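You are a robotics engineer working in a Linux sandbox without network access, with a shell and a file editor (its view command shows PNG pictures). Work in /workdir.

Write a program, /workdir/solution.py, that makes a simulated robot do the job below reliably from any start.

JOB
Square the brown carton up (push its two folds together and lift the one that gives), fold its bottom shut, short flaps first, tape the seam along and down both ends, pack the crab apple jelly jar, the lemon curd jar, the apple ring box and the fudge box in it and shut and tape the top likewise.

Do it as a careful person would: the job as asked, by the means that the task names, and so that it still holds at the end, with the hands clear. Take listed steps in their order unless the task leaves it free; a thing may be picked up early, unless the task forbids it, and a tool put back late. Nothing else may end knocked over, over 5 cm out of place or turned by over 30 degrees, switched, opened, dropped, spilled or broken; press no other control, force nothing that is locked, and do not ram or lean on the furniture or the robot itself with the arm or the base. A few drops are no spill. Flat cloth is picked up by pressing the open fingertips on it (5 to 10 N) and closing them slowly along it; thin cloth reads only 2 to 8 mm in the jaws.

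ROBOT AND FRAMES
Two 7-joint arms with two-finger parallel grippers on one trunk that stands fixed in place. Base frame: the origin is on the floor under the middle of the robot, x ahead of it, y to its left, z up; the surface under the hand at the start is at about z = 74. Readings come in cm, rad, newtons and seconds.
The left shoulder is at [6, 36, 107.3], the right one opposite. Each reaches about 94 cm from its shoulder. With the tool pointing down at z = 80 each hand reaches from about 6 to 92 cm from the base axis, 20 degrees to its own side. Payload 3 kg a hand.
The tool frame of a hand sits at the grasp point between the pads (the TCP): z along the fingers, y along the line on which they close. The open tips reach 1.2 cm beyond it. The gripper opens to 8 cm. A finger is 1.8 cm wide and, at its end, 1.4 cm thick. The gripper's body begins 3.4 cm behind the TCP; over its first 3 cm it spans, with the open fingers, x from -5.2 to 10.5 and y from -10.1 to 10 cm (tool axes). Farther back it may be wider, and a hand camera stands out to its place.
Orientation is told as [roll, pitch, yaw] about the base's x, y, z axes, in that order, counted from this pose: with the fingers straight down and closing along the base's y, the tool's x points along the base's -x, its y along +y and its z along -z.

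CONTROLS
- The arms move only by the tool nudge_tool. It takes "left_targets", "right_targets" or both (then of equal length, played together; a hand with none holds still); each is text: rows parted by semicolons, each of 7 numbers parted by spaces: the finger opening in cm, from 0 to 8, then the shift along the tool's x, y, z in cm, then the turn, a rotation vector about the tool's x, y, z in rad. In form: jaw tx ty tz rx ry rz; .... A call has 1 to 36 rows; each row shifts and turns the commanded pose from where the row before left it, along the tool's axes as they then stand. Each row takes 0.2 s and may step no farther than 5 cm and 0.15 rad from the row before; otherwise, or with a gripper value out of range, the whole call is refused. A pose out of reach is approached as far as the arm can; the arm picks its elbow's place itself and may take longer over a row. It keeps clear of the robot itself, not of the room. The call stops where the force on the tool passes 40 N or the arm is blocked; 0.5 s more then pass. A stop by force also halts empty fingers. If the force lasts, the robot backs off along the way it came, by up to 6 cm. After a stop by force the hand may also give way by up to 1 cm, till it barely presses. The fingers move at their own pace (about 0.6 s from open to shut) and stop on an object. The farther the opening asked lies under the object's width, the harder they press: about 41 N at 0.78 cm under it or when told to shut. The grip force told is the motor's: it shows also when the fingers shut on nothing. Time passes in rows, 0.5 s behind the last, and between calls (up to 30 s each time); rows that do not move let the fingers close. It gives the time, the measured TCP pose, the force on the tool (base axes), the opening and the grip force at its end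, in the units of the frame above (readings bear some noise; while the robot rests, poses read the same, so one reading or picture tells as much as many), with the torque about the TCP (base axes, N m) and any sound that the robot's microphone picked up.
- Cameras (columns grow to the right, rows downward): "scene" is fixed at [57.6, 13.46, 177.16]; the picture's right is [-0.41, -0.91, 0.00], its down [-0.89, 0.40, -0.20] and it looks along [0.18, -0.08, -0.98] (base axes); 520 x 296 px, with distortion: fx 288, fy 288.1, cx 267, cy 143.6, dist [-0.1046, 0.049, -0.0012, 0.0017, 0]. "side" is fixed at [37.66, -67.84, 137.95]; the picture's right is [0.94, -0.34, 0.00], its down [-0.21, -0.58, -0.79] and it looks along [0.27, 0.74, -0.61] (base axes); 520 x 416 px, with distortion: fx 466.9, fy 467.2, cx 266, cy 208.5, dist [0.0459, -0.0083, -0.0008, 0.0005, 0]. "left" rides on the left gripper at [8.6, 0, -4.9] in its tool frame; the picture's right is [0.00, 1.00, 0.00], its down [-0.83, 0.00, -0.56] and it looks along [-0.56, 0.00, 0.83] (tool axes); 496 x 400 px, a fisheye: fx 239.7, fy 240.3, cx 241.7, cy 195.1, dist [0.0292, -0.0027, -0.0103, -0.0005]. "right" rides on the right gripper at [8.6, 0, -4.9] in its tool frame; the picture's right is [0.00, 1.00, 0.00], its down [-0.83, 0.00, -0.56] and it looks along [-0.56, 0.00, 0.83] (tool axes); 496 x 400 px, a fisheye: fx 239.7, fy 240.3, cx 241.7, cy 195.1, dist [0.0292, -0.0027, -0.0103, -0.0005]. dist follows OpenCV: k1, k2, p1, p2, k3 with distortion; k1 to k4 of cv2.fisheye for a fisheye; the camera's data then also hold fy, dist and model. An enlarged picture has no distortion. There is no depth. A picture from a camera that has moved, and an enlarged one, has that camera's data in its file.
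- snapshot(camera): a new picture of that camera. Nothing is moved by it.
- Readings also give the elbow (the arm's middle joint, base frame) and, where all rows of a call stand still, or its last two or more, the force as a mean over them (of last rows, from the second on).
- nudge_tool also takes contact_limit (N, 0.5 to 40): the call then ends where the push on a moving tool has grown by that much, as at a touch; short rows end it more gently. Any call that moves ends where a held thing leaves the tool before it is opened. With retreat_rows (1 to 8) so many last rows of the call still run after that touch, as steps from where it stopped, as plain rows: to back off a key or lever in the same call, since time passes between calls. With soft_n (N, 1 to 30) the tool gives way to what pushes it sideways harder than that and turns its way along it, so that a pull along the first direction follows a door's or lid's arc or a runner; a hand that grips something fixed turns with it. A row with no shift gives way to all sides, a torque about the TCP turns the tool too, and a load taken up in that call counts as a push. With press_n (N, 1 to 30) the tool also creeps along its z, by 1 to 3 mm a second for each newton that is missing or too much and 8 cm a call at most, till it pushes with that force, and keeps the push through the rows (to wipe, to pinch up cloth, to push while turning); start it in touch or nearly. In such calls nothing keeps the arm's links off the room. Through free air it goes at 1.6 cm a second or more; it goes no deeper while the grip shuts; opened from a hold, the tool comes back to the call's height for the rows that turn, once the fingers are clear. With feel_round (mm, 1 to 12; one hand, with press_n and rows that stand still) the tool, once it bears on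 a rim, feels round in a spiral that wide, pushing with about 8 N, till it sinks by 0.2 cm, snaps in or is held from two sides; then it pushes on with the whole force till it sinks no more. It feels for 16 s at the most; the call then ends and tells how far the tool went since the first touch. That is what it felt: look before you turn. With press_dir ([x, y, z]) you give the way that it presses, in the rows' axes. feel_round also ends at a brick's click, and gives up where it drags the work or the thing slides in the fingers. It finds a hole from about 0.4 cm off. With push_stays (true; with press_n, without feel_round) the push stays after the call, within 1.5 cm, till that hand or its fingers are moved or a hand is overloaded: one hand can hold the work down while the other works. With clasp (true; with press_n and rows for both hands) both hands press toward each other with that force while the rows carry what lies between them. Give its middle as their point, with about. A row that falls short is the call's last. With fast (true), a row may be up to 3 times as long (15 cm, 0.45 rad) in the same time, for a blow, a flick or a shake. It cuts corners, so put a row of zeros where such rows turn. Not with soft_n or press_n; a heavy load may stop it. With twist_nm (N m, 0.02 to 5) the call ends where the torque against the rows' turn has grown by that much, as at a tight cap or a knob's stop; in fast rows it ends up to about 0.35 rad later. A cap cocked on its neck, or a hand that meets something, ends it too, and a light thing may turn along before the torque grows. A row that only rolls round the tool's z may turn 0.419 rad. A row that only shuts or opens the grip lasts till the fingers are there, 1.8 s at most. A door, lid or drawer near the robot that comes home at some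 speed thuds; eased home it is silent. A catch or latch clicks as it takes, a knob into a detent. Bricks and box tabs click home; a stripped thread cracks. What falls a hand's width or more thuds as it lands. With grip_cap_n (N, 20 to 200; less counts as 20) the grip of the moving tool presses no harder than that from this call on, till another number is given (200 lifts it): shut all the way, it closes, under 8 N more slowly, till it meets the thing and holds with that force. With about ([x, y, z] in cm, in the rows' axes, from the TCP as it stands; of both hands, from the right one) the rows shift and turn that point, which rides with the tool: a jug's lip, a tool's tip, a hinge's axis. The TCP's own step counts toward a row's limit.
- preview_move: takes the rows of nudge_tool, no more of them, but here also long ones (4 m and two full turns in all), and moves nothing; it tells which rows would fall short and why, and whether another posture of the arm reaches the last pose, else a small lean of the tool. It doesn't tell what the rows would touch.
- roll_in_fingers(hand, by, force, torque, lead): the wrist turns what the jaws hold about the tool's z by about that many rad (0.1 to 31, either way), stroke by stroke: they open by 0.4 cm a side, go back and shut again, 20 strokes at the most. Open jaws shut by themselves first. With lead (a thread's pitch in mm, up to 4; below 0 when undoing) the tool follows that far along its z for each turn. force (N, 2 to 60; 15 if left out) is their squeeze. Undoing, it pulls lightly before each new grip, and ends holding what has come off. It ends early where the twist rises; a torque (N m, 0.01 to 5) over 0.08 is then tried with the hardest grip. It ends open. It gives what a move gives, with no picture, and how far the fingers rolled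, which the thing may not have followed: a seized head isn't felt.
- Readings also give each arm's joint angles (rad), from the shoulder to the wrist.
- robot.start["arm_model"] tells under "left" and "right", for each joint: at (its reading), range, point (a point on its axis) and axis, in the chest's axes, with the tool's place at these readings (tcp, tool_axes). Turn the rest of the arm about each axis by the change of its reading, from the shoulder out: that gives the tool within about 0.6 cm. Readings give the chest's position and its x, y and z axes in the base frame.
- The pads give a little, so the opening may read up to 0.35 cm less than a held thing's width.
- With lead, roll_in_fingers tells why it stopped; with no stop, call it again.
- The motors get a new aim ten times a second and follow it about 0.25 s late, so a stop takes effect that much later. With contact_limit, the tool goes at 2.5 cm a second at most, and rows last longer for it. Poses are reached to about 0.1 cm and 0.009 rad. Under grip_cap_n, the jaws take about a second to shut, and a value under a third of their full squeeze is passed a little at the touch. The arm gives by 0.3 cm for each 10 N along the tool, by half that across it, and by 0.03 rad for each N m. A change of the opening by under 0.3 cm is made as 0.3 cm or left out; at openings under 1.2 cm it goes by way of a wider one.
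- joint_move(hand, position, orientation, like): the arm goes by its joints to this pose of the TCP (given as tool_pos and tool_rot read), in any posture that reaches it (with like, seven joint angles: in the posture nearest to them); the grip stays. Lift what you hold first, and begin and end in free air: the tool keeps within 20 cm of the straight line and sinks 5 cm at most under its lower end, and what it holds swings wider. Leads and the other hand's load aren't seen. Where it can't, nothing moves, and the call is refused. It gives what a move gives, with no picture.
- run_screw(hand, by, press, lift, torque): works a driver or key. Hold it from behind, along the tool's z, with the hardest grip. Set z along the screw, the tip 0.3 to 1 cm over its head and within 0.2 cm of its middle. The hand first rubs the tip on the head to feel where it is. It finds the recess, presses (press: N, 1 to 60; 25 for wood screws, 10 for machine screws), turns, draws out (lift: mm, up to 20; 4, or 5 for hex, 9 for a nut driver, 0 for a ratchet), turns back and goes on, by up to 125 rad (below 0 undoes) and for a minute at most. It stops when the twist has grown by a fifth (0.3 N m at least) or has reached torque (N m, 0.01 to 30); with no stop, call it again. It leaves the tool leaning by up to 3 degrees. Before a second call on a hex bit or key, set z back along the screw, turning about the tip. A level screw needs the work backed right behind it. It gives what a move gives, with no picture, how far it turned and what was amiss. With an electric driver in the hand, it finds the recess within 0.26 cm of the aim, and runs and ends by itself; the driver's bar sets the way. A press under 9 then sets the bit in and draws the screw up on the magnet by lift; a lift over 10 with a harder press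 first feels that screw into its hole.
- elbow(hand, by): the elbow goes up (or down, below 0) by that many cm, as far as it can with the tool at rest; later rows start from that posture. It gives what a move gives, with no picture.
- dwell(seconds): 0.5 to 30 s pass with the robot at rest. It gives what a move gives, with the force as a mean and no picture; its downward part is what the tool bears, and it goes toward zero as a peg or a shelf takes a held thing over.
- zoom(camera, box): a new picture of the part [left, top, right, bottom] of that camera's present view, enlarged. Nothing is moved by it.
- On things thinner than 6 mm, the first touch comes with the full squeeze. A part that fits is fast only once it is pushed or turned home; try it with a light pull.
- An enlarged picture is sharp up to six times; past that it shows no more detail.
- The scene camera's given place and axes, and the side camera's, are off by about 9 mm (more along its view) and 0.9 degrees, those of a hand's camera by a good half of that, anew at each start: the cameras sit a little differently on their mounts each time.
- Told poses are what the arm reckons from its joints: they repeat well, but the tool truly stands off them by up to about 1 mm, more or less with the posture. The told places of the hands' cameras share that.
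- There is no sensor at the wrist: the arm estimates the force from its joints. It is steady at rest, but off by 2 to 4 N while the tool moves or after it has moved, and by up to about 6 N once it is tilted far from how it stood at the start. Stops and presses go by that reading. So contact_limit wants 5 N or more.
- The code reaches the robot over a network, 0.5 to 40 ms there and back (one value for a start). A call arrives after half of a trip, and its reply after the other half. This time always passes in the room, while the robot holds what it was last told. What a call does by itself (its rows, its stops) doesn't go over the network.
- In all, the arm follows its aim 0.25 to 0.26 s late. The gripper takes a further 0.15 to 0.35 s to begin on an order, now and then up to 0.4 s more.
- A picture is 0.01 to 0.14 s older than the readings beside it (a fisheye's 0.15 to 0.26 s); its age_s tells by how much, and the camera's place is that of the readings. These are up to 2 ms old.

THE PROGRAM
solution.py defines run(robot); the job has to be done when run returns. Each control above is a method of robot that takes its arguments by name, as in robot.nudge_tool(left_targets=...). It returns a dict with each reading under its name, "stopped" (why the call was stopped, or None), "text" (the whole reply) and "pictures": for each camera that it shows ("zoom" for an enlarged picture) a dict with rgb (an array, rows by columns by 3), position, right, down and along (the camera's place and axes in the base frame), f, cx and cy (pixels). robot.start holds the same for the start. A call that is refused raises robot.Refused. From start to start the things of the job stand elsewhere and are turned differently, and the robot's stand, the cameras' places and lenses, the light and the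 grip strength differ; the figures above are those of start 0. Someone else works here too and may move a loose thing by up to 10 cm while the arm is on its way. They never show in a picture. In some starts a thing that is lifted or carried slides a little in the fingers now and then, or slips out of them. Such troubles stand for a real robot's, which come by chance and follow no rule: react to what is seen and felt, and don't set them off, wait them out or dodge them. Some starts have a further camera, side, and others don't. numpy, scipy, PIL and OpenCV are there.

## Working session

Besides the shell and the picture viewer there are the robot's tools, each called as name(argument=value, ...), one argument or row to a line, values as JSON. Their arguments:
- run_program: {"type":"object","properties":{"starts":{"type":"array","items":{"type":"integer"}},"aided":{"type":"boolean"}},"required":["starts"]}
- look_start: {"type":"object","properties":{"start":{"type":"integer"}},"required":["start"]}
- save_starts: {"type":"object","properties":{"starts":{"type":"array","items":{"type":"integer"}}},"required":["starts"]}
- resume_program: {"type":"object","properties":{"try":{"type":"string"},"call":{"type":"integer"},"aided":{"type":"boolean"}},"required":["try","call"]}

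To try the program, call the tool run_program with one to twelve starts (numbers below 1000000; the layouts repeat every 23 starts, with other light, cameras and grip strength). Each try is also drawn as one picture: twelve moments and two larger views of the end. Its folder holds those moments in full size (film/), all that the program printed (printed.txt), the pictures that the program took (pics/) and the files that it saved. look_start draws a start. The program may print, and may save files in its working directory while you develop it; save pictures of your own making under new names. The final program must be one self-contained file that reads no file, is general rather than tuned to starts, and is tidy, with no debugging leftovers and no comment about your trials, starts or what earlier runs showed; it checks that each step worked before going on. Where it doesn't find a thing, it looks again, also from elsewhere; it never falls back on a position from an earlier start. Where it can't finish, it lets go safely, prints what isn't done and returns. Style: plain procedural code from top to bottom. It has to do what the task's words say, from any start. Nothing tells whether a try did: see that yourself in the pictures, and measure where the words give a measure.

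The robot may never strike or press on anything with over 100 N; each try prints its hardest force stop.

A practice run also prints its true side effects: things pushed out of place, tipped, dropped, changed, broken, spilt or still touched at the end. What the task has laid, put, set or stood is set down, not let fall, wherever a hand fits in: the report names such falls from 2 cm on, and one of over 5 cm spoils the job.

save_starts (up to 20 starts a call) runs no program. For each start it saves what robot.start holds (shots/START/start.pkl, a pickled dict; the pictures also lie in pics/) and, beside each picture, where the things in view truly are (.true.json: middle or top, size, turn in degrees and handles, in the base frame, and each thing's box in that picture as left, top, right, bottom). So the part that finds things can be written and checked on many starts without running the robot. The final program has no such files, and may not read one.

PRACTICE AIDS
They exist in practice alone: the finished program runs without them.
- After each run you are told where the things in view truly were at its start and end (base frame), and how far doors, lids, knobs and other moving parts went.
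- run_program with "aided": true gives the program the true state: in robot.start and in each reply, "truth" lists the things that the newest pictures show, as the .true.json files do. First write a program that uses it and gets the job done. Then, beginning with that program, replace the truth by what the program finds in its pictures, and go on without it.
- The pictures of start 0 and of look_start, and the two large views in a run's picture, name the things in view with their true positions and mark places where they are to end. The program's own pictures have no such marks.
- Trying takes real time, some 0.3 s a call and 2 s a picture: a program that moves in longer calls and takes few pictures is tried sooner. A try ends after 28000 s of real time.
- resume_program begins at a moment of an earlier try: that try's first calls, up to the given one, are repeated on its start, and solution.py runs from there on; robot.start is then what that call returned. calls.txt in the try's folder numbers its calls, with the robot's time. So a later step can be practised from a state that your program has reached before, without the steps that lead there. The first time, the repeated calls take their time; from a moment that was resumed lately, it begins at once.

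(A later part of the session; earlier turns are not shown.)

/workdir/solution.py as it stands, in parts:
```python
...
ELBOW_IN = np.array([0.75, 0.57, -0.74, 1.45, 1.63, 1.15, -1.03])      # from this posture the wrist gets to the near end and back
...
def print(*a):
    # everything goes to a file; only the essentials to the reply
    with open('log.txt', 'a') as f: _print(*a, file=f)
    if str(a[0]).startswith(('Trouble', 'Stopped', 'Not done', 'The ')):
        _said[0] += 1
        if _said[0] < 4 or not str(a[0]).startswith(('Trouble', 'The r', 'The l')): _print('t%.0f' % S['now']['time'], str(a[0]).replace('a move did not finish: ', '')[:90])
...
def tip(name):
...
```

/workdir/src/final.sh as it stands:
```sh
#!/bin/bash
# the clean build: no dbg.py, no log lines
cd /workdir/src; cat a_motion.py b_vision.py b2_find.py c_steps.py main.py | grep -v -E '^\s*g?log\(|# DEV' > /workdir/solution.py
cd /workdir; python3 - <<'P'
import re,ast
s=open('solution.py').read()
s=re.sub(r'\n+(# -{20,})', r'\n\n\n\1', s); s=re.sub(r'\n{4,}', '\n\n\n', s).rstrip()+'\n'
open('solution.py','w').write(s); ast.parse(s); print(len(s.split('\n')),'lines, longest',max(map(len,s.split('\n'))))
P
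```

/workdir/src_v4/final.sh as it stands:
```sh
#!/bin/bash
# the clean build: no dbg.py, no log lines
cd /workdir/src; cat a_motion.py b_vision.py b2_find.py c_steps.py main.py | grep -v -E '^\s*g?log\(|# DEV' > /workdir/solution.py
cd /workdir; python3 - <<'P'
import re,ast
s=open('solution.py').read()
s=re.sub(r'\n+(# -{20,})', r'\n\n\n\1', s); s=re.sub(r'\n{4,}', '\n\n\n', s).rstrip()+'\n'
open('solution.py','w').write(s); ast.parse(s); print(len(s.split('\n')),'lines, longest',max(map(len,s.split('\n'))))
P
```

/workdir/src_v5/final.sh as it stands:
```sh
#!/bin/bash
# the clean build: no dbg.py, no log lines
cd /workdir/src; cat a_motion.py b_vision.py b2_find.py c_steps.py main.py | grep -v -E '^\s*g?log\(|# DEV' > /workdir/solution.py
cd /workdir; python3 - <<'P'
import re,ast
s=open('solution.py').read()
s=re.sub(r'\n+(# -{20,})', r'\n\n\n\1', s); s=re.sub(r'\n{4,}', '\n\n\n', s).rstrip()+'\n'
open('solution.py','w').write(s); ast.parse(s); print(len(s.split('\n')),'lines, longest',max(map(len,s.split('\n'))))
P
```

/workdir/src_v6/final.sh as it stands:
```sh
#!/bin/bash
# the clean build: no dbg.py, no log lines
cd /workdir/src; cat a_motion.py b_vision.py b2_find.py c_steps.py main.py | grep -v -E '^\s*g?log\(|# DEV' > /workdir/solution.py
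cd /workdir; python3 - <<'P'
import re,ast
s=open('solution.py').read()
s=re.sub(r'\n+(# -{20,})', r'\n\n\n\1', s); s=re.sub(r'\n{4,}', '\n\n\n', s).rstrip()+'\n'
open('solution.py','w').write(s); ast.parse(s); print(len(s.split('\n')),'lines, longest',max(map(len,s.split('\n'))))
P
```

```bash
cd /workdir; cat src/b_vision.py src/b2_find.py
```

```text
# ---------------------------------------------------------------- pictures

FOCAL, CENTRE, SIZE = 280.0, np.array([400.0, 190.0]), (800, 350)
SIGHT = 13.0                # a view is aimed so far above its camera's axis, which keeps the fingers out of it
CAMERA_AT, CAMERA_TILT = np.array([8.6, 0.0, -4.9]), 34.0
PIXELS = np.dstack([*((np.mgrid[:SIZE[1], :SIZE[0]][::-1] - CENTRE[:, None, None]) / FOCAL), np.ones(SIZE[::-1])])
RIM = 0.12                  # the card's edges show so much farther out than its folds
MOUNT = {hand: np.zeros(6) for hand in HANDS}       # by how much each camera is off its told place and axes


def make_view(hand, picture):
    """A hand camera's picture without its distortion, with its hues measured against the table's."""
    tilt = rot([1, 0, 0], SIGHT)
    ray = PIXELS @ tilt.T
    spread = np.hypot(ray[..., 0], ray[..., 1]) + 1e-9
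    angle = np.arctan2(spread, ray[..., 2])
    scale = angle * np.polyval([*picture['dist'][::-1], 1], angle ** 2) / spread
    rgb = cv2.remap(picture['rgb'].astype(np.float32), np.float32(ray[..., 0] * scale * picture['f'] + picture['cx']),
                    np.float32(ray[..., 1] * scale * picture['fy'] + picture['cy']), cv2.INTER_CUBIC)
    rgb = cv2.GaussianBlur(np.maximum(rgb, 0), (0, 0), 0.7)
    view = dict(hand=hand, rgb=rgb, eye=np.array(picture['position']),
                axes=tilt.T @ np.array([picture['right'], picture['down'], picture['along']]))
    level = np.log(cv2.GaussianBlur(rgb, (0, 0), 1.0) + 6)
    hue = level[..., [0, 2]] - level[..., [1]]
    x, y = on_plane(view, 0)
    green = (x > 58) & (x < 90) & (abs(y) < 55) & (hue.max(axis=2) < -0.05)
    if green.sum() > 3000:
        S['green', hand] = np.median(hue[green], axis=0), np.median(rgb[green, 1])
    view['red'], view['blue'] = np.moveaxis(hue - S['green', hand][0], 2, 0)
    view['light'] = rgb.max(axis=2)
    view['shade'] = np.clip(1 - view['light'] / S['green', hand][1], 0, 0.6)
    return view


def camera(view, mount=None):
    mount = MOUNT[view['hand']] if mount is None else mount
    return view['eye'] + mount[:3] @ view['axes'], Rot.from_rotvec(np.radians(mount[3:])).as_matrix() @ view['axes']


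def project(view, points, mount=None):
    eye, axes = camera(view, mount)
    seen = (points - eye) @ axes.T
    return seen[..., :2] / np.maximum(seen[..., 2:], 0.5) * FOCAL + CENTRE


def on_plane(view, height):
    """For each pixel, the x and y that it shows at a height over the table."""
    eye, axes = camera(view)
    ray = PIXELS @ axes
    return np.moveaxis(eye[:2] + ray[..., :2] * (TABLE + height - eye[2]) / np.minimum(ray[..., 2:], -1e-3), 2, 0)


def sample(image, pixels):
    pixels = np.float32(pixels)
    return cv2.remap(np.float32(image), pixels[..., 0], pixels[..., 1], cv2.INTER_LINEAR)


# ---------------------------------------------------------------- models: lists of prisms, each as its two end faces

def block(origin, axes, *spans):
    (x0, x1), (y0, y1), (z0, z1) = spans
    return origin + np.array([[[x0, y0, z], [x1, y0, z], [x1, y1, z], [x0, y1, z]] for z in (z0, z1)]) @ np.array(axes)


def drum(origin, axes, centre, radius, span):
    ring = np.arange(0, 360, 18)
    return origin + np.array([np.column_stack([centre[0] + radius * cos(ring), centre[1] + radius * sin(ring), ring * 0 + z])
                              for z in span]) @ np.array(axes)


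def footing(place):
    return at(place, 0, 0, 0), (heading(place[2]), heading(place[2] + 90), UP)


def carton_walls(origin, along, across, axis, flaps, under):
    """The walls round an axis, with the flaps at the axis' end and at its start folded in by their angles."""
    corners = [origin + a * LONG / 2 * along + b * SHORT / 2 * across for a, b in ((1, -1), (1, 1), (-1, 1), (-1, -1), (1, -1))]
    solids, thick = [], (-CARD / 2, CARD / 2)
    for k, angle in enumerate(flaps):
        run = unit(corners[k + 1] - corners[k])
        out = np.cross(run, axis)
        middle = (corners[k] + corners[k + 1] + CARD * out) / 2
        half, high = (LONG / 2 + RIM, WALL / 2) if k % 2 else (SHORT / 2 + RIM, WALL / 2 - STEP)
        solids.append(block(middle, (run, out, axis), (-half, half), thick, (-high, high)))
        for end, fold in ((axis, angle), (-axis, under)):
            solids.append(block(middle + high * end, (run, out * cos(fold) + end * sin(fold), end * cos(fold) - out * sin(fold)),
                                (SLOT - half, half - SLOT), thick, (0, FLAP + 2 * RIM)))
    return solids


def lying_carton(q):
    """The carton on a long wall: the place of its middle and the angle by which it is opened."""
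    along = heading(q[2])
    across = UP * sin(q[3]) - along * cos(q[3])
    return carton_walls(at(q, 0, 0, CARD + SHORT / 2 * sin(q[3])), along, across, np.cross(along, UP), [0] * 4, 0)


def upright_carton(q, hinge):
    """The carton on its open or its shut flaps: its place, its skew and the angles of its upper flaps."""
    origin = at(q, 0, 0, hinge + RIM - WALL / 2)
    return carton_walls(origin, heading(q[2]), heading(q[2] + 90 + q[3]), UP, q[4:], 0 if hinge == ON_FLAPS else 90)


def good_frame(q, height):
    """A good's middle and tilt. If it rests on something, its place goes on with its lift, roll and pitch."""
    lift, roll, pitch = [*q[3:], 0, 0, 0][:3]
    return at(q, 0, 0, height / 2 + lift), Rot.from_rotvec(roll * heading(q[2]) + pitch * heading(q[2] + 90), degrees=True).as_matrix()


def good_model(q, size):
    """A standing jar, a lying jar or a box."""
    (length, width, height), (middle, tilt) = size, good_frame(q, size[2])
    axes = footing(q)[1] @ tilt.T
    if width == length:
        return [drum(middle, axes, (0, 0), width / 2 - 0.13, (0.15 - height / 2, height / 2))]
    if width == height:
        return [drum(middle, np.roll(axes, -1, axis=0), (0, 0), width / 2 - 0.13, (-length / 2, length / 2))]
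    return [block(middle, axes, *[(-side / 2, side / 2) for side in size])]


def gun_model(origin, axes):
    return [block(origin, axes, (-6, 7), (-1.1, 1.1), (-1.5, 1.5)), drum(origin, axes, ROLL_AT, 3.8, (2.3, 2.5)),
            drum(origin, axes, ROLL_AT, 5.5, (-2.4, 2.4)), drum(origin, axes, ROLLER_AT, ROLLER, (-2.5, 2.5))]


def gun_frame(q):
    """The origin and axes of the gun in any attitude, from its place, height, pitch and roll; or of many at once."""
    return q[..., [0, 1, 3]] + TABLE * UP, Rot.from_euler('ZYX', q[..., [2, 4, 5]], degrees=True).inv().as_matrix()


def fallen_gun(q):
    origin, axes = gun_frame(q)
    plate = [[[x, y, z] for x, y in ((5.4, -1.7), (24, -3.8), (16.3, 4), (5.4, 4))] for z in (-2.9, -2.6)]
    return gun_model(origin, axes) + [origin + np.array(plate) @ axes]


def lying_gun(q):
    return gun_model(at(q, 0, 0, GUN_AXIS), footing(q)[1])


# ---------------------------------------------------------------- fitting models to views

def silhouette(view, solids, shrink=1):
    mask = np.zeros((SIZE[1] // shrink, SIZE[0] // shrink), np.uint8)
    for solid in solids:
        pixels = np.clip((project(view, solid.reshape(-1, 3)) + 0.5) / shrink - 0.5, -2000, 2000)
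        cv2.fillConvexPoly(mask, cv2.convexHull(np.int32(pixels * 8)), 1, shift=3)
    return mask > 0


def cover(views, scores, model, q, steps):
    """Change the model's numbers in ever finer steps until its silhouettes cover the most score."""
    scores = [cv2.resize(np.float32(score), (SIZE[0] // 2, SIZE[1] // 2), interpolation=cv2.INTER_AREA) for score in scores]

    def worth(numbers):
        solids = model(numbers)
        return sum(score[silhouette(view, solids, 2)].sum() for view, score in zip(views, scores))

    q = np.array(q, float)
    best = worth(q)
    for scale in (1, 0.5, 0.25, 0.12):
        for _ in range(8):
            before = best
            for change in np.vstack([np.diag(steps), -np.diag(steps)]) * scale:
                if change.any() and (value := worth(q + change)) > best:
                    q, best = q + change, value
            if best == before:
                break
    return q, best


def visible(view, points, solids):
    """Which of the points lie in the view with none of the solids before them."""
    eye, pixels = camera(view)[0], project(view, points)
    seen = np.all((pixels > 12) & (pixels < np.array(SIZE) - 12), axis=1)
    for solid in solids:
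        planes = ConvexHull(solid.reshape(-1, 3)).equations
        rate = (points - eye) @ planes[:, :3].T
        reach = -(planes[:, :3] @ eye + planes[:, 3] + 0.01) / np.where(abs(rate) < 1e-9, 1e-9, rate)
        seen &= np.where(rate < 0, reach, 0).max(axis=1) > np.where(rate >= 0, reach, 1).min(axis=1).clip(None, 1)
    return seen


def edge_points(view, solids):
    """Points on the edges that the view shows, as the two corners that they lie between and their share of the way."""
    corners = np.vstack([solid.reshape(-1, 3) for solid in solids])
    pairs, first = [], 0
    for solid in solids:
        n = solid.shape[1]
        pairs += [(first + face + k, first + face + (k + 1) % n) for face in (0, n) for k in range(n)]
        pairs += [(first + k, first + n + k) for k in range(n) if n == 4]
        first += 2 * n
    pairs = np.array(pairs)
    counts = np.rint(np.linalg.norm(corners[pairs[:, 0]] - corners[pairs[:, 1]], axis=1) / 0.8).astype(int)
    way = np.concatenate([(np.arange(n) + 0.5) / max(n, 1) for n in counts])[:, None]
    start, end = np.repeat(pairs, counts, axis=0).T
    seen = visible(view, corners[start] * (1 - way) + corners[end] * way, solids)
    return start[seen], end[seen], way[seen]


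def square_to(runs):
    return runs[:, ::-1] * [1, -1] / (np.linalg.norm(runs, axis=1, keepdims=True) + 1e-9)


def edge_offsets(view, pixels, normals, sigma):
    """How far along its normal each point lies from the picture's edges nearby, and how sure that is."""
    offsets = np.arange(-math.ceil(2.5 * sigma) - 2, math.ceil(2.5 * sigma) + 3)
    line = pixels[:, None] + offsets[None, :, None] * normals[:, None]
    beside = 1.5 * normals[:, None, ::-1] * [1, -1]
    level = np.log(sum(sample(view['rgb'], line + k * beside) for k in (-1, 0, 1)) / 3 + 20)
    slope = level[:, 2:] - level[:, :-2]
    mean = slope.mean(axis=2)
    strength = np.sqrt(mean ** 2 + 3 * ((slope - mean[..., None]) ** 2).sum(axis=2))
    before, here, after = strength[:, :-2], strength[:, 1:-1], strength[:, 2:]
    where = offsets[2:-2] + np.clip((before - after) / np.minimum(before - 2 * here + after, -1e-6) / 2, -0.5, 0.5)
    weight = ((here > before) & (here >= after)) * np.minimum(here / 0.25, 1) ** 2 * np.exp(-where ** 2 / (2 * sigma ** 2))
    total = weight.sum(axis=1)
    return (weight * where).sum(axis=1) / (total + 1e-9), total / (total + 0.15)


def fit_edges(views, model, q, doubt, sigmas=(4, 3, 2, 2, 1.4, 1.4, 1, 1), mount=None):
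    """Move the model's edges onto those in the views; doubt tells how far each number may be off.

    Gives the numbers and the share of the edges that was found."""
    q, start_q, doubt = np.array(q, float), np.array(q, float), np.array(doubt, float)
    for sigma in sigmas:
        variants = [q] + list(q + 0.01 * np.diag(doubt))
        corners = [np.vstack([solid.reshape(-1, 3) for solid in model(v)]) for v in variants]
        normal_matrix, right_side, found = np.eye(len(q)), (start_q - q) / doubt, []
        for view in views:
            start, end, way = edge_points(view, model(q))
            if not len(start):
                continue
            pixels = np.array([project(view, c[start] * (1 - way) + c[end] * way, mount and mount(view, v))
                               for c, v in zip(corners, variants)])
            ahead = corners[0][start] * (0.99 - way) + corners[0][end] * (way + 0.01)
            normals = square_to(project(view, ahead, mount and mount(view, q)) - pixels[0])
            offset, sure = edge_offsets(view, pixels[0], normals, sigma)
            effect = ((pixels[1:] - pixels[0]) * normals).sum(axis=2) / 0.01
            normal_matrix += effect * sure @ effect.T / (3 * sigma) ** 2
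            right_side += effect * sure @ offset / (3 * sigma) ** 2
            found.append(sure)
        q += np.linalg.solve(normal_matrix, right_side) * doubt
    return q, np.concatenate(found).mean() if found else 0.0


# ---------------------------------------------------------------- finding things

GRID = np.dstack([*np.mgrid[40:101, -80:81], np.full((61, 161), TABLE)])      # the table's plane, cm by cm


def view_pose(eye, target):
    sight = np.asarray(target, float) - eye
    r = frame(sight, np.cross(UP, sight)) @ rot([0, 1, 0], CAMERA_TILT - SIGHT)
    return eye - r @ CAMERA_AT, r


def look(*hands):
    wait(0.5)
    for hand in HANDS:
        if np.linalg.norm(pose(hand)[0] - S['cmd'][hand][0]) > 0.15 and S['jaw'][hand] > 0:
            S['cmd'][hand] = pose(hand)
    return [make_view(h, S['robot'].snapshot(camera=h)['pictures'][h]) for h in hands or HANDS]


def look_round(higher):
    """Views of the whole table, from three places for each hand."""
    views = []
    for eye, target in (((52, 32, 40), (72, 30, 0)), ((66, 28, 32), (71, -2, 0)), ((82, 27, 30), (69, 0, 0))):
        eye, target = np.add(eye, [-higher, higher / 2, TABLE + higher]), np.add(target, [0, higher, TABLE])
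        travel({h: within_reach(h, *view_pose(eye * [1, SIDE[h], 1], target * [1, SIDE[h], 1])) for h in HANDS}, 28, jaw=8)
        views += look()
    return views


def look_at(hand, place, height):
    """Views of a place on the table from three sides."""
    views, target = [], at(place, 0, 0, 0)
    for turn in (-55, 0, 55):
        eye = target + height * (UP - 0.55 * heading(bearing(target - shoulder(hand)) + turn))
        travel({hand: within_reach(hand, *view_pose(eye, target))}, height, jaw=8)
        views += look(hand)
    return views


def coloured(view, colour):
    red, blue = view['red'], view['blue']
    return (view['light'] > 14) & {
        'table': lambda: (red > -0.12) & (red < 0.07 + 0.3 * blue) & (abs(blue) < 0.24),
        'brown': lambda: (red > 0.2) & (red < 0.7) & (blue < -0.02) & (red > 0.15 - 0.3 * blue),
        'orange': lambda: (red > 0.55) & (red < 1.05) & (blue < -0.6) & (red > 0.3 - 0.25 * blue),
        'red': lambda: (red > 0.33) & (red * view['light'] > 32) & (blue > 0.37 - 0.62 * red) & (blue < 0.2 + 0.2 * red),
        'yellow': lambda: (red > 0.07) & (red < 0.17 - 0.25 * blue) & (blue < -0.3),
        'green': lambda: (red < -0.05) & (red < 0.03 + 0.3 * blue) & (blue < -0.13 - 0.5 * view['shade']),
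        'purple': lambda: (red > 0.29) & (blue > 0.43) & (blue > 0.7 * red),
        'cream': lambda: ((red > 0.09 + 0.25 * blue) | (view['light'] > 230)) & (red < 0.3) & (blue > -0.05) & (view['shade'] < 0.1),
    }[colour]()


def over_table(view, height=0, margin=0):
    x, y = on_plane(view, height)
    near, right, left = S['table']
    return (x > near - margin) & (x < near + 42 + margin) & (y > right - margin) & (y < left + margin)


def on_grid(views, masks, height):
    """For each point of the grid, the share of the views seeing it in which it lies in the mask. Near views count most."""
    hits, seen = 0, 0
    for view, mask in zip(views, masks):
        pixels, weight = project(view, GRID + height * UP), np.linalg.norm(GRID - view['eye'], axis=2) ** -3
        hits = hits + weight * sample(cv2.blur(np.float32(mask), (3, 3)), pixels)
        seen = seen + weight * sample(view['light'] > 3, pixels)
    return hits / np.maximum(seen, 1e-7)


def densest(views, masks, height, radius, count=1):
    """The spots on the table, at a height over it, round which the masks lie densest."""
    density = cv2.GaussianBlur(on_grid(views, masks, height), (0, 0), radius / 2)
    peaks = (density == cv2.dilate(density, np.ones((7, 7)))) & (density >= 0.3 * density.max())
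    return GRID[peaks][np.argsort(-density[peaks])[:count], :2]


def find_table(views):
    """The table's near edge and its ends, and how far each point of the grid is from anything but bare table."""
    bare = np.uint8(on_grid(views, [coloured(v, 'table') for v in views], 0) > 0.45)
    _, labels, stats, _ = cv2.connectedComponentsWithStats(cv2.morphologyEx(bare, cv2.MORPH_OPEN, np.ones((3, 3))))
    top = np.isin(labels, [k for k, area in enumerate(stats[:, 4]) if k and area > 400])
    if not top.any():
        raise Failed('the table is not to be seen')
    x, y = np.where(top, GRID[..., 0], 999), np.where(top, GRID[..., 1], np.nan)[22:45]
    S['table'] = (np.percentile(x.min(axis=0)[top.any(axis=0)], 35),
                  np.nanpercentile(np.nanmin(y, axis=1), 20), np.nanpercentile(np.nanmax(y, axis=1), 80))
    S['room'] = cv2.distanceTransform(np.pad(np.uint8(top), 1), cv2.DIST_L2, 5)[1:-1, 1:-1]


def best_cover(views, scores, model, starts, steps):
    return max((cover(views, scores, model, q, steps) for q in starts), key=lambda result: result[1])[0]


def grown(mask, pixels):
    return cv2.dilate(np.uint8(mask), np.ones((2 * pixels + 1,) * 2)) > 0


def share(masks, areas):
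    return sum((mask & area).sum() for mask, area in zip(masks, areas)) / max(sum(area.sum() for area in areas), 400)


def share_of(views, masks, solids):
    return share(masks, [silhouette(view, solids) for view in views])


def find_gun(views):
    """The gun is known by its red parts: the handle and the hub of the roll."""
    def red_parts(q):
        return lying_gun([*(q[:2] - (rot(UP, q[2]) @ ROLL_AT)[:2]), q[2]])[:2]

    red = [coloured(v, 'red') & over_table(v, 4) for v in views]
    starts = [[*hub, yaw] for hub in densest(views, red, 5, 6, 3) for yaw in range(-80, 81, 20)]
    place = best_cover(views, [np.where(mask, 1.0, -0.5) for mask in red], red_parts, starts, [1, 1, 5])
    place[:2] -= (rot(UP, place[2]) @ ROLL_AT)[:2]
    place, _ = fit_edges(views, lying_gun, place, [0.5, 0.5, 2])
    return place if min(share_of(views, red, [part]) for part in lying_gun(place)[:2]) > 0.45 else None


def find_fallen_gun(views):
    """Search among all places and attitudes for the red handle with the roll at its end, then for the side on which the gun lies."""
    def worth(many):
        origins, axes = gun_frame(many)
        return sum(sample(image, project(view, origins[:, None] + points @ axes)).mean(axis=1)
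                   for points, images in ((handle, reds), (roll, scores)) for view, image in zip(views, images))

    handle = np.array([[x, y, z] for x in (-5.5, -2, 1.5, 5) for y, z in ((0.6, 1), (-0.6, -1))])
    roll = np.array([ROLL_AT + 4.7 * heading(angle) + z * UP for angle in range(0, 360, 90) for z in (-2, 2)])
    red = [coloured(v, 'red') for v in views]
    reds = [cv2.GaussianBlur(np.float32(mask), (0, 0), 2) for mask in red]
    scores = [np.where(mask | coloured(v, 'orange'), 1.0, -1.0 * coloured(v, 'table')) for v, mask in zip(views, red)]
    heights, steps, chance = np.arange(2, 26, 1.5), np.array([1, 1, 5, 1, 5, 15]), np.random.default_rng(0)
    redness = np.array([on_grid(views, red, height) for height in heights])
    level, *cell = np.unravel_index(chance.choice(np.argsort(-redness, axis=None)[:600], 30000), redness.shape)
    many = chance.uniform([0, 0, -180, 0, -25, 0], [0, 0, 180, 0, 60, 360], (30000, 6))
    many[:, :2], many[:, 3] = GRID[tuple(cell)][:, :2], heights[level]
    for spread in (1.2, 0.8, 0.6, 0.4, 0.3, 0.2, 0):
        many = many[np.argsort(-worth(many))[:200]].repeat(30, axis=0) + chance.normal(0, spread * steps, (6000, 6))
    fits = []
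    for side in (0, 90, 180, 270):
        q, covered = cover(views, scores, fallen_gun, [*many[0, :5], side], [*steps[:5], 0])
        q, found = fit_edges(views, fallen_gun, q, [0.5, 0.5, 2.5, 0.5, 2.5, 4])
        found -= share_of(views, [score < 0 for score in scores], fallen_gun(q))
        print('   side', np.round(q, 1).tolist(), round(found, 2), round(share_of(views, red, fallen_gun(q)[:1]), 2), covered)  # DEV
        if found > 0.32 and share_of(views, red, fallen_gun(q)[:1]) > 0.45:
            fits.append((found * covered, q))
    return max(fits, key=lambda fit: fit[0])[1] if fits else None


def own_colour(name, view):
    """Where a view shows a good's colour, with its lettering and pattern filled in."""
    return binary_fill_holes(cv2.morphologyEx(np.uint8(coloured(view, GOODS[name]['colour'])), cv2.MORPH_CLOSE, np.ones((5, 5))))


def sizes(name):
    """A good's length, width and height as it stands; one that may have fallen can lie on any of its sides."""
    length, width, height = size = GOODS[name]['size']
    if name not in S['fallen']:
        return [S['size'][name]]
    return {size, (max(length, height), min(length, height), width), (max(width, height), min(width, height), length)}


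def find_good(name, views):
    """A good is a patch of its colour and shape that ends at its outline."""
    def model(q):
        return good_model(q, size)

    own, gun_parts = [own_colour(name, v) for v in views], []
    if GOODS[name]['colour'] == 'red':
        gun = find_gun(views)
        gun_parts = lying_gun(S['at'][GUN] if gun is None else gun)[:2]
    clear = [~grown(silhouette(v, gun_parts), 4) for v in views]
    telling = [mask & area for mask, area in zip(own, clear)]
    label = [coloured(v, 'cream') & (name in S['fallen']) for v in views]
    bare = [(coloured(v, 'table') | ~grown(~coloured(v, 'brown'), 3)) & ~mask & ~pale for v, mask, pale in zip(views, own, label)]
    scores = [np.select(kinds, [1.0, 0.8, -1.0], 0.1) for kinds in zip(telling, label, bare)]
    masks = [mask & over_table(v, 3, 3) for v, mask in zip(views, telling)]
    middles = [(middle, lift) for lift in ((0, 1, 5) if name in S['fallen'] else (0,))
               for middle in densest(views, masks, lift + S['size'][name][2] * 0.6, 4, 2 if lift else 4)]
    found, best = None, 0
    for (middle, lift), size in itertools.product(middles, sizes(name)):
        turn, roll = 0 if size[0] == size[1] else 12, 0 if size[1] == size[2] else 12
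        count = 6 if lift else 3
        starts = [[*middle, yaw, lift, 0, 0][:count] for yaw in range(0, 180, 45 if turn else 180)]
        place = best_cover(views, scores, model, starts, [1, 1, turn, 1, roll, 12][:count])
        place, edges = fit_edges(views, model, place, [0.3, 0.3, 4, 0.3, roll / 3 + 0.01, 4][:count], sigmas=(3, 2, 2, 1.4))
        inside = [silhouette(v, model(place)) & area for v, area in zip(views, clear)]
        around = [silhouette(v, good_model(place, np.add(size, [5, 5, 1]))) & ~grown(area, 2) for v, area in zip(views, inside)]
        worth = sum(score[area].sum() for score, area in zip(scores, inside)) * (1 + edges) * (0.93 if lift else 1)
        S.setdefault('shares', []).append(np.round([*place[:2], share(telling, inside), share(bare, inside), share(telling, around), worth, edges, *size], 2).tolist())  # DEV
        if worth > best and share(telling, inside) > 0.22 + share(telling, around) and share(bare, inside) < 0.18:
            found, best, S['size'][name] = place, worth, size
    return found


def locate(name, views):
    """Find the gun or a good in the views, or else by looking round the table."""
    for higher in tries('the %s is not to be found' % name, 4):
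        if higher:
            views = look_round(3 * higher)
        if higher > 1 and name in S['at']:
            S['fallen'].add(name)
        place = find_good(name, views) if name != GUN else find_fallen_gun(views) if name in S['fallen'] else find_gun(views)
        if place is not None:
            S['at'][name] = place
            return place


def is_packed(name, views, q):
    length, width, height = S['size'][name]
    inside = block(*footing(q), (-LONG / 2, LONG / 2), (-SHORT / 2, SHORT / 2), (height, height + 0.5))
    print('packed', name, share_of(views, [own_colour(name, v) for v in views], [inside]) * LONG * SHORT / length / width)  # DEV
    return share_of(views, [own_colour(name, v) for v in views], [inside]) * LONG * SHORT > 0.22 * length * width


def carton_scores(views):
    scores = []
    for view in views:
        card = coloured(view, 'brown') | coloured(view, 'orange')
        scores.append(np.where(card, over_table(view), np.where(coloured(view, 'table'), -1.0, -0.3)))
    return scores


def calibrate(views):
    """Find the flat carton and, from how it looks from all sides, how each camera sits on its hand."""
    def model(q):
        return lying_carton([*q[:3], FLAT])

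    def mount(view, q):
        return q[3:9] if view['hand'] == 'left' else q[9:]

    middle = densest(views, [coloured(v, 'brown') & over_table(v) for v in views], 1, 16)[0]
    place = best_cover(views, carton_scores(views), model, [[*middle, yaw] for yaw in (60, 90, 120)], [2, 2, 6])
    q, found = fit_edges(views, model, [*place, *np.zeros(12)], [1, 1, 2] + [0.4] * 12,
                         (7, 6, 5, 4, 3, 3, 2, 2, 1.4, 1.4, 1, 1), mount)
    MOUNT.update(left=q[3:9], right=q[9:])
    return np.array([*q[:3], FLAT]), found + agreement(views, model(q)) - 1


def flap_angle(views, scores, q, hinge, k):
    """Try one flap at all angles and give that at which its rim lies on edges and its face on card."""
    angles = np.arange(-96, 91, 3)
    others = [solid for n, solid in enumerate(upright_carton(q, hinge)) if n != 3 * k + 1]
    flaps = np.array([upright_carton([*q[:4 + k], angle, *q[5 + k:]], hinge)[3 * k + 1] for angle in angles])
    root, tip = (flaps[:, :, :2] + flaps[:, :, :1:-1]).transpose(1, 2, 0, 3) / 2
    way = np.linspace(0.15, 0.9, 10)[:, None, None]
    rim, ahead = (np.concatenate([a + (b - a) * t for a, b in ((root[0], tip[0]), (root[1], tip[1]), tip)]).reshape(-1, 3)
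                  for t in (way, way + 0.01))
    worth = np.zeros(len(angles))
    for view, score in zip(views, scores):
        pixels = project(view, rim)
        sure = edge_offsets(view, pixels, square_to(project(view, ahead) - pixels), 1.6)[1]
        worth += (visible(view, rim, others) * (sure - 0.4)).reshape(-1, len(angles)).sum(axis=0)
        left = np.where(silhouette(view, others, 2), 0, score[::2, ::2])
        worth += [left[silhouette(view, [flap], 2)].sum() / 100 for flap in flaps]
    return angles[(worth - 2.0 * (abs(angles - q[4 + k]) > 12)).argmax()]


def agreement(views, solids):
    """How well a model of the carton fits: the share of it that shows card, less the card on the table that it leaves out."""
    inside = [silhouette(view, solids) for view in views]
    halo = [grown(area, 20) & ~area for area in inside]
    scores = carton_scores(views)
    wrong = sum((area & (score == -1)).sum() + (ring & (score == 1)).sum() for area, ring, score in zip(inside, halo, scores))
    return 1 - wrong / max(sum(area.sum() for area in inside), 1)


def find_carton(views, guess, hinge):
    """Fit the carton from a guess on. Gives its numbers and how well they fit."""
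    def model(q):
        return upright_carton(q, hinge) if hinge else lying_carton(q)

    scores = carton_scores(views)
    steps, doubt = ([2, 2, 6, 0, 0, 0, 0, 0], [0.5, 0.5, 2, 2, 5, 5, 5, 5]) if hinge else ([2, 2, 6, 10], [0.5, 0.5, 2, 3])
    q = guess
    for _ in range(3):
        q, found = fit_edges(views, model, cover(views, scores, model, q, steps)[0], doubt)
        scanned = q.copy()
        for k in (1, 3, 0, 2) if hinge else ():
            hidden = k in (0, 2) and min(scanned[[5, 7, 4 + k]]) > 75
            if not hidden:
                scanned[4 + k] = flap_angle(views, scores, scanned, hinge, k)
        if abs(scanned - q).max() < 8:
            break
        q = scanned
    return q, found + agreement(views, model(q)) - 1


def is_taped(views, q, hinge):
    """Whether, along the seam and down each end, both halves of the tape's track differ from the card beside it."""
    def contrast(view, a, z, run):
        points = np.array([[at(q, a, b + db, hinge + z) + d * run for db in (-0.3, 0, 0.3) for d in (-0.5, 0, 0.5)]
                           for b in (-1.1, -3.9, 1.1, 3.9)])
        level = np.log(sample(view['rgb'], project(view, points)).mean(axis=1) + 20)
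        return np.linalg.norm(level[::2] - level[1::2], axis=1).min()

    seam = [max(contrast(view, a, CARD, heading(q[2])) for view in views) for a in range(-9, 10)]
    ends = [np.median([contrast(view, side * (LONG / 2 + CARD), -z, UP) for z in (2.0, 2.6, 3.2)])
            for side, view in zip((1, -1), views)]
    print('tape', np.round(min(seam), 2), np.round(ends, 2))  # DEV
    return min(seam) > 0.2 and min(ends) > 0.09
```

```bash
cd /workdir
bash src/final.sh; awk 'length>135' solution.py; python3 -m pyflakes solution.py 2>&1 | head; python3 - <<'P'
import ast,re
s=open('/workdir/solution.py').read()
t=ast.parse(s)
names=[]
for n in t.body:
    if isinstance(n,(ast.FunctionDef,ast.ClassDef)): names.append(n.name)
    elif isinstance(n,ast.Assign):
        for x in ast.walk(n.targets[0]):
            if isinstance(x,ast.Name): names.append(x.id)
for n in names:
    if len(re.findall(r'\b'+n+r'\b',s))<2: print('unused',n)
print([l for l in s.split('\n') if 'print(' in l])
P
```

```text
1671 lines, longest 138
    return min([3.0] + [-cv2.pointPolygonTest(outline, (x, y), True) for outline, top in outlines for x, y, z in points if z < top + 1.3])
python3.13: No module named pyflakes
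["            print('The %s hand is not clear: %s' % (hand, trouble))", "        print('Trouble: %s' % trouble)", "        print('Stopped: %s.' % trouble)", "    print('Not done: %s.' % ', '.join(to_do) if to_do else 'The carton is packed and taped.')"]
```

```bash
cd /workdir; python3 - <<'P'
p='src/c_steps.py'
s=open(p).read()
s=s.replace("""    return min([3.0] + [-cv2.pointPolygonTest(outline, (x, y), True) for outline, top in outlines for x, y, z in points if z < top + 1.3])
""","""    return min([3.0] + [-cv2.pointPolygonTest(outline, (x, y), True)
                        for outline, top in outlines for x, y, z in points if z < top + 1.3])
""")
open(p,'w').write(s)
P
bash src/final.sh; cp solution.py solution_v7.py; rm -rf src_v7; cp -r src src_v7; grep -n -E "DEV|log\(|truth|open\(" solution.py | grep -v np.log
```

```text
1672 lines, longest 135
```

run_program(
  starts=[224,225,226,227,228,229,230,231,232,233,234,235],
  aided=false,
)

```text
start 224: the program ran to its end; ended at 1070 s after 467 calls; force stops 0; side effects: none; picture: runs/097_start224/film.png
truly, at the start (base frame, cm): brown carton middle [73.6, -3.2, 74.2], turned -78.0 degrees; crab apple jelly jar middle [84.1, 19.3, 77.1], turned 17.0 degrees; brown carton inside top [69.5, -4.1, 81.8], turned -78.0 degrees; lemon curd jar middle [74.6, -34.7, 77.1], turned -68.0 degrees; apple ring box middle [74.2, 24.0, 77.0], turned 2.0 degrees; fudge box middle [91.4, -31.1, 76.0], turned -41.0 degrees; brown carton left bottom flap middle [64.9, -2.0, 74.8], turned to 0.0 degrees (shut 90.0, open 0.0); brown carton left wall middle [73.0, -0.2, 74.8], turned to 2.0 degrees (shut 90.0, open 0.0); brown carton back bottom flap middle [68.4, -19.6, 75.1], turned to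 0.0 degrees (shut 90.0, open 0.0); brown carton front bottom flap middle [65.2, -5.0, 74.2], turned to 0.0 degrees (shut 90.0, open 0.0); brown carton left top flap middle [81.0, 1.6, 74.8], turned to 0.0 degrees (shut 90.0, open 0.0); red tape gun middle [80.0, 37.2, 76.9], turned -3.0 degrees; brown carton front top flap middle [82.0, -1.3, 74.2], turned to 0.0 degrees (shut 90.0, open 0.0); brown carton back wall middle [76.8, -17.8, 75.1], turned to 178.0 degrees (shut 90.0, open 0.0); brown carton right wall middle [77.5, -20.8, 74.4], turned to 2.0 degrees (shut 90.0, open 0.0)
truly, at the end (base frame, cm): brown carton middle [73.1, -6.5, 79.0], turned -141.0 degrees; crab apple jelly jar middle [66.8, -7.0, 77.8], turned 3.0 degrees; brown carton inside top [68.2, -0.5, 74.8], turned -141.0 degrees; lemon curd jar middle [69.0, 5.4, 77.8], turned 50.0 degrees; apple ring box middle [73.4, 0.0, 77.7], turned -51.0 degrees; fudge box middle [62.2, -1.7, 76.7], turned 129.0 degrees; brown carton right top flap middle [62.6, -5.0, 83.4], turned to 89.7 degrees (shut 90.0, open 0.0); brown carton right wall middle [59.7, -7.5, 79.0], turned to 87.5 degrees (shut 90.0, open 0.0); brown carton back top flap middle [65.3, 2.1, 83.8], turned to 90.0 degrees (shut 90.0, open 0.0); brown carton back wall middle [62.9, 5.0, 79.0], turned to 92.5 degrees (shut 90.0, open 0.0); brown carton front top flap middle [70.7, -3.5, 83.8], turned to 90.0 degrees (shut 90.0, open 0.0); brown carton left top flap middle [73.4, 3.5, 83.4], turned to 89.7 degrees (shut 90.0, open 0.0); red tape gun middle [80.1, 37.3, 76.9], turned 6.0 degrees; brown carton left wall middle [76.3, 6.0, 79.0], turned to 87.5 degrees (shut 90.0, open 0.0); brown carton back bottom flap middle [65.3,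 2.1, 74.2], turned to 90.0 degrees (shut 90.0, open 0.0); brown carton front bottom flap middle [70.7, -3.5, 74.2], turned to 90.0 degrees (shut 90.0, open 0.0)
truly, parts that move: brown carton left bottom flap turns from 90 (shut) to 0 (open) degrees: 0 at the start, 0 to 113.5 on the way, 89.7 at the end; brown carton left wall turns from 90 (shut) to 0 (open) degrees: 2 at the start, 2 to 135 on the way, 87.5 at the end; brown carton back bottom flap turns from 90 (shut) to 0 (open) degrees: 0 at the start, -1.3 to 90.3 on the way, 90 at the end; brown carton front bottom flap turns from 90 (shut) to 0 (open) degrees: 0 at the start, -0.9 to 90.4 on the way, 90 at the end; brown carton left top flap turns from 90 (shut) to 0 (open) degrees: 0 at the start, -122.9 to 103.5 on the way, 89.7 at the end; brown carton front top flap turns from 90 (shut) to 0 (open) degrees: 0 at the start, -123.8 to 90.3 on the way, 90 at the end; brown carton back wall turns from 90 (shut) to 0 (open) degrees: 178 at the start, 45 to 178 on the way, 92.5 at the end; brown carton right wall turns from 90 (shut) to 0 (open) degrees: 2 at the start, 2 to 135 on the way, 87.5 at the end
The carton is packed and taped.

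start 225: the program ran to its end; ended at 1084 s after 481 calls; force stops 0; side effects: none; picture: runs/097_start225/film.png
truly, at the start (base frame, cm): brown carton middle [73.7, 0.3, 74.2], turned -86.0 degrees; crab apple jelly jar middle [63.0, 21.3, 77.1], turned -60.0 degrees; brown carton inside top [69.5, 0.1, 81.8], turned -86.0 degrees; lemon curd jar middle [59.1, -29.9, 77.1], turned 22.0 degrees; apple ring box middle [74.6, 18.6, 77.0], turned 43.0 degrees; fudge box middle [71.5, -30.1, 76.0], turned 120.0 degrees; brown carton right bottom flap middle [66.7, -18.2, 74.4], turned to -0.0 degrees (shut 90.0, open 0.0); brown carton back bottom flap middle [66.1, -15.2, 75.1], turned to 0.0 degrees (shut 90.0, open 0.0); brown carton right wall middle [74.9, -17.6, 74.4], turned to 2.0 degrees (shut 90.0, open 0.0); brown carton back wall middle [74.7, -14.6, 75.1], turned to 178.0 degrees (shut 90.0, open 0.0); brown carton right top flap middle [83.1, -17.1, 74.4], turned to -0.0 degrees (shut 90.0, open 0.0); brown carton front bottom flap middle [65.1, -0.2, 74.2], turned to 0.0 degrees (shut 90.0, open 0.0); brown carton back top flap middle [83.3, -14.0, 75.1], turned to 0.0 degrees (shut 90.0, open 0.0); brown carton left bottom flap middle [65.3, 2.8, 74.8], turned to 0.0 degrees (shut 90.0, open 0.0); brown carton left wall middle [73.5, 3.4, 74.8], turned to 2.0 degrees (shut 90.0, open 0.0); red tape gun middle [77.8, 38.0, 76.9], turned -15.0 degrees
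truly, at the end (base frame, cm): brown carton middle [73.0, -6.4, 79.0], turned -141.0 degrees; crab apple jelly jar middle [66.8, -6.8, 77.8], turned -74.0 degrees; brown carton inside top [68.3, -0.4, 74.8], turned -141.0 degrees; lemon curd jar middle [69.0, 5.6, 77.8], turned 138.0 degrees; apple ring box middle [73.1, 0.3, 77.7], turned -52.0 degrees; fudge box middle [62.3, -1.6, 76.7], turned -52.0 degrees; brown carton right top flap middle [62.5, -4.7, 83.4], turned to 89.8 degrees (shut 90.0, open 0.0); brown carton right wall middle [59.7, -7.2, 79.0], turned to 87.5 degrees (shut 90.0, open 0.0); brown carton back top flap middle [65.4, 2.3, 83.8], turned to 90.1 degrees (shut 90.0, open 0.0); brown carton back wall middle [63.0, 5.3, 79.0], turned to 92.5 degrees (shut 90.0, open 0.0); brown carton front top flap middle [70.7, -3.4, 83.8], turned to 90.1 degrees (shut 90.0, open 0.0); brown carton left top flap middle [73.5, 3.6, 83.4], turned to 89.8 degrees (shut 90.0, open 0.0); red tape gun middle [78.7, 38.2, 76.9], turned -13.0 degrees; brown carton right bottom flap middle [62.5, -4.7, 74.5], turned to 89.7 degrees (shut 90.0, open 0.0); brown carton left wall middle [76.3, 6.1, 79.0], turned to 87.5 degrees (shut 90.0, open 0.0); brown carton back bottom flap middle [65.4, 2.3, 74.2], turned to 90.0 degrees (shut 90.0, open 0.0)
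truly, parts that move: brown carton right bottom flap turns from 90 (shut) to 0 (open) degrees: -0 at the start, -0 to 116.9 on the way, 89.7 at the end; brown carton back bottom flap turns from 90 (shut) to 0 (open) degrees: 0 at the start, -1.9 to 90.3 on the way, 90 at the end; brown carton right wall turns from 90 (shut) to 0 (open) degrees: 2 at the start, 2 to 135 on the way, 87.5 at the end; brown carton back wall turns from 90 (shut) to 0 (open) degrees: 178 at the start, 45 to 178 on the way, 92.5 at the end; brown carton right top flap turns from 90 (shut) to 0 (open) degrees: -0 at the start, -124.6 to 104 on the way, 89.8 at the end; brown carton front bottom flap turns from 90 (shut) to 0 (open) degrees: 0 at the start, -0.8 to 90.3 on the way, 90 at the end; brown carton back top flap turns from 90 (shut) to 0 (open) degrees: 0 at the start, -127.4 to 90.3 on the way, 90.1 at the end; brown carton left bottom flap turns from 90 (shut) to 0 (open) degrees: 0 at the start, 0 to 114 on the way, 89.7 at the end
The carton is packed and taped.

start 226: the program ran to its end; ended at 1029 s after 446 calls; force stops 0; side effects: none; picture: runs/097_start226/film.png
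truly, at the start (base frame, cm): brown carton middle [73.0, 7.5, 74.2], turned -90.0 degrees; crab apple jelly jar middle [56.5, 19.7, 77.1], turned 68.0 degrees; brown carton inside top [68.8, 7.5, 81.8], turned -90.0 degrees; lemon curd jar middle [60.6, -26.9, 77.1], turned -67.0 degrees; apple ring box middle [79.4, 26.6, 77.0], turned -119.0 degrees; fudge box middle [72.1, -30.3, 76.0], turned -144.0 degrees; brown carton back bottom flap middle [64.4, -7.5, 75.1], turned to 0.0 degrees (shut 90.0, open 0.0); brown carton back wall middle [73.0, -7.5, 75.1], turned to 178.0 degrees (shut 90.0, open 0.0); brown carton left bottom flap middle [64.8, 10.5, 74.8], turned to 0.0 degrees (shut 90.0, open 0.0); brown carton front bottom flap middle [64.4, 7.5, 74.2], turned to 0.0 degrees (shut 90.0, open 0.0); red tape gun middle [72.9, 38.8, 76.9], turned 0.0 degrees; brown carton left wall middle [73.0, 10.5, 74.8], turned to 2.0 degrees (shut 90.0, open 0.0); brown carton back top flap middle [81.6, -7.5, 75.1], turned to 0.0 degrees (shut 90.0, open 0.0)
truly, at the end (base frame, cm): brown carton middle [73.9, -5.8, 79.0], turned -139.0 degrees; crab apple jelly jar middle [67.4, -6.6, 77.8], turned 52.0 degrees; brown carton inside top [68.9, 0.0, 74.8], turned -139.0 degrees; lemon curd jar middle [69.6, 6.0, 77.8], turned 51.0 degrees; apple ring box middle [74.1, 0.8, 77.7], turned 130.0 degrees; fudge box middle [62.8, -1.1, 76.7], turned -50.0 degrees; brown carton right top flap middle [63.4, -4.6, 83.4], turned to 89.7 degrees (shut 90.0, open 0.0); brown carton right wall middle [60.6, -7.2, 79.0], turned to 87.5 degrees (shut 90.0, open 0.0); red tape gun middle [73.3, 39.1, 76.9], turned 3.0 degrees; brown carton back top flap middle [66.0, 2.5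, 83.8], turned to 90.0 degrees (shut 90.0, open 0.0); brown carton back wall middle [63.5, 5.4, 79.0], turned to 92.5 degrees (shut 90.0, open 0.0); brown carton front top flap middle [71.5, -2.9, 83.8], turned to 90.0 degrees (shut 90.0, open 0.0); brown carton left top flap middle [74.0, 4.1, 83.4], turned to 89.7 degrees (shut 90.0, open 0.0); brown carton left wall middle [76.8, 6.7, 79.0], turned to 87.5 degrees (shut 90.0, open 0.0); brown carton back bottom flap middle [66.0, 2.5, 74.2], turned to 90.0 degrees (shut 90.0, open 0.0); brown carton left bottom flap middle [74.0, 4.1, 74.5], turned to 89.7 degrees (shut 90.0, open 0.0)
truly, parts that move: brown carton back bottom flap turns from 90 (shut) to 0 (open) degrees: 0 at the start, -1.4 to 90.3 on the way, 90 at the end; brown carton back wall turns from 90 (shut) to 0 (open) degrees: 178 at the start, 45 to 178 on the way, 92.5 at the end; brown carton left bottom flap turns from 90 (shut) to 0 (open) degrees: 0 at the start, 0 to 113.4 on the way, 89.7 at the end; brown carton front bottom flap turns from 90 (shut) to 0 (open) degrees: 0 at the start, -1.1 to 90.3 on the way, 90 at the end; brown carton left wall turns from 90 (shut) to 0 (open) degrees: 2 at the start, 2 to 135 on the way, 87.5 at the end; brown carton back top flap turns from 90 (shut) to 0 (open) degrees: 0 at the start, -128 to 90.3 on the way, 90 at the end; brown carton left top flap turns from 90 (shut) to 0 (open) degrees: 0 at the start, -124.9 to 102.7 on the way, 89.7 at the end; brown carton front top flap turns from 90 (shut) to 0 (open) degrees: 0 at the start, -122.9 to 90.3 on the way, 90 at the end
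The carton is packed and taped.

start 227: the program ran to its end; ended at 1192 s after 539 calls; force stops 0; side effects: none; picture: runs/097_start227/film.png
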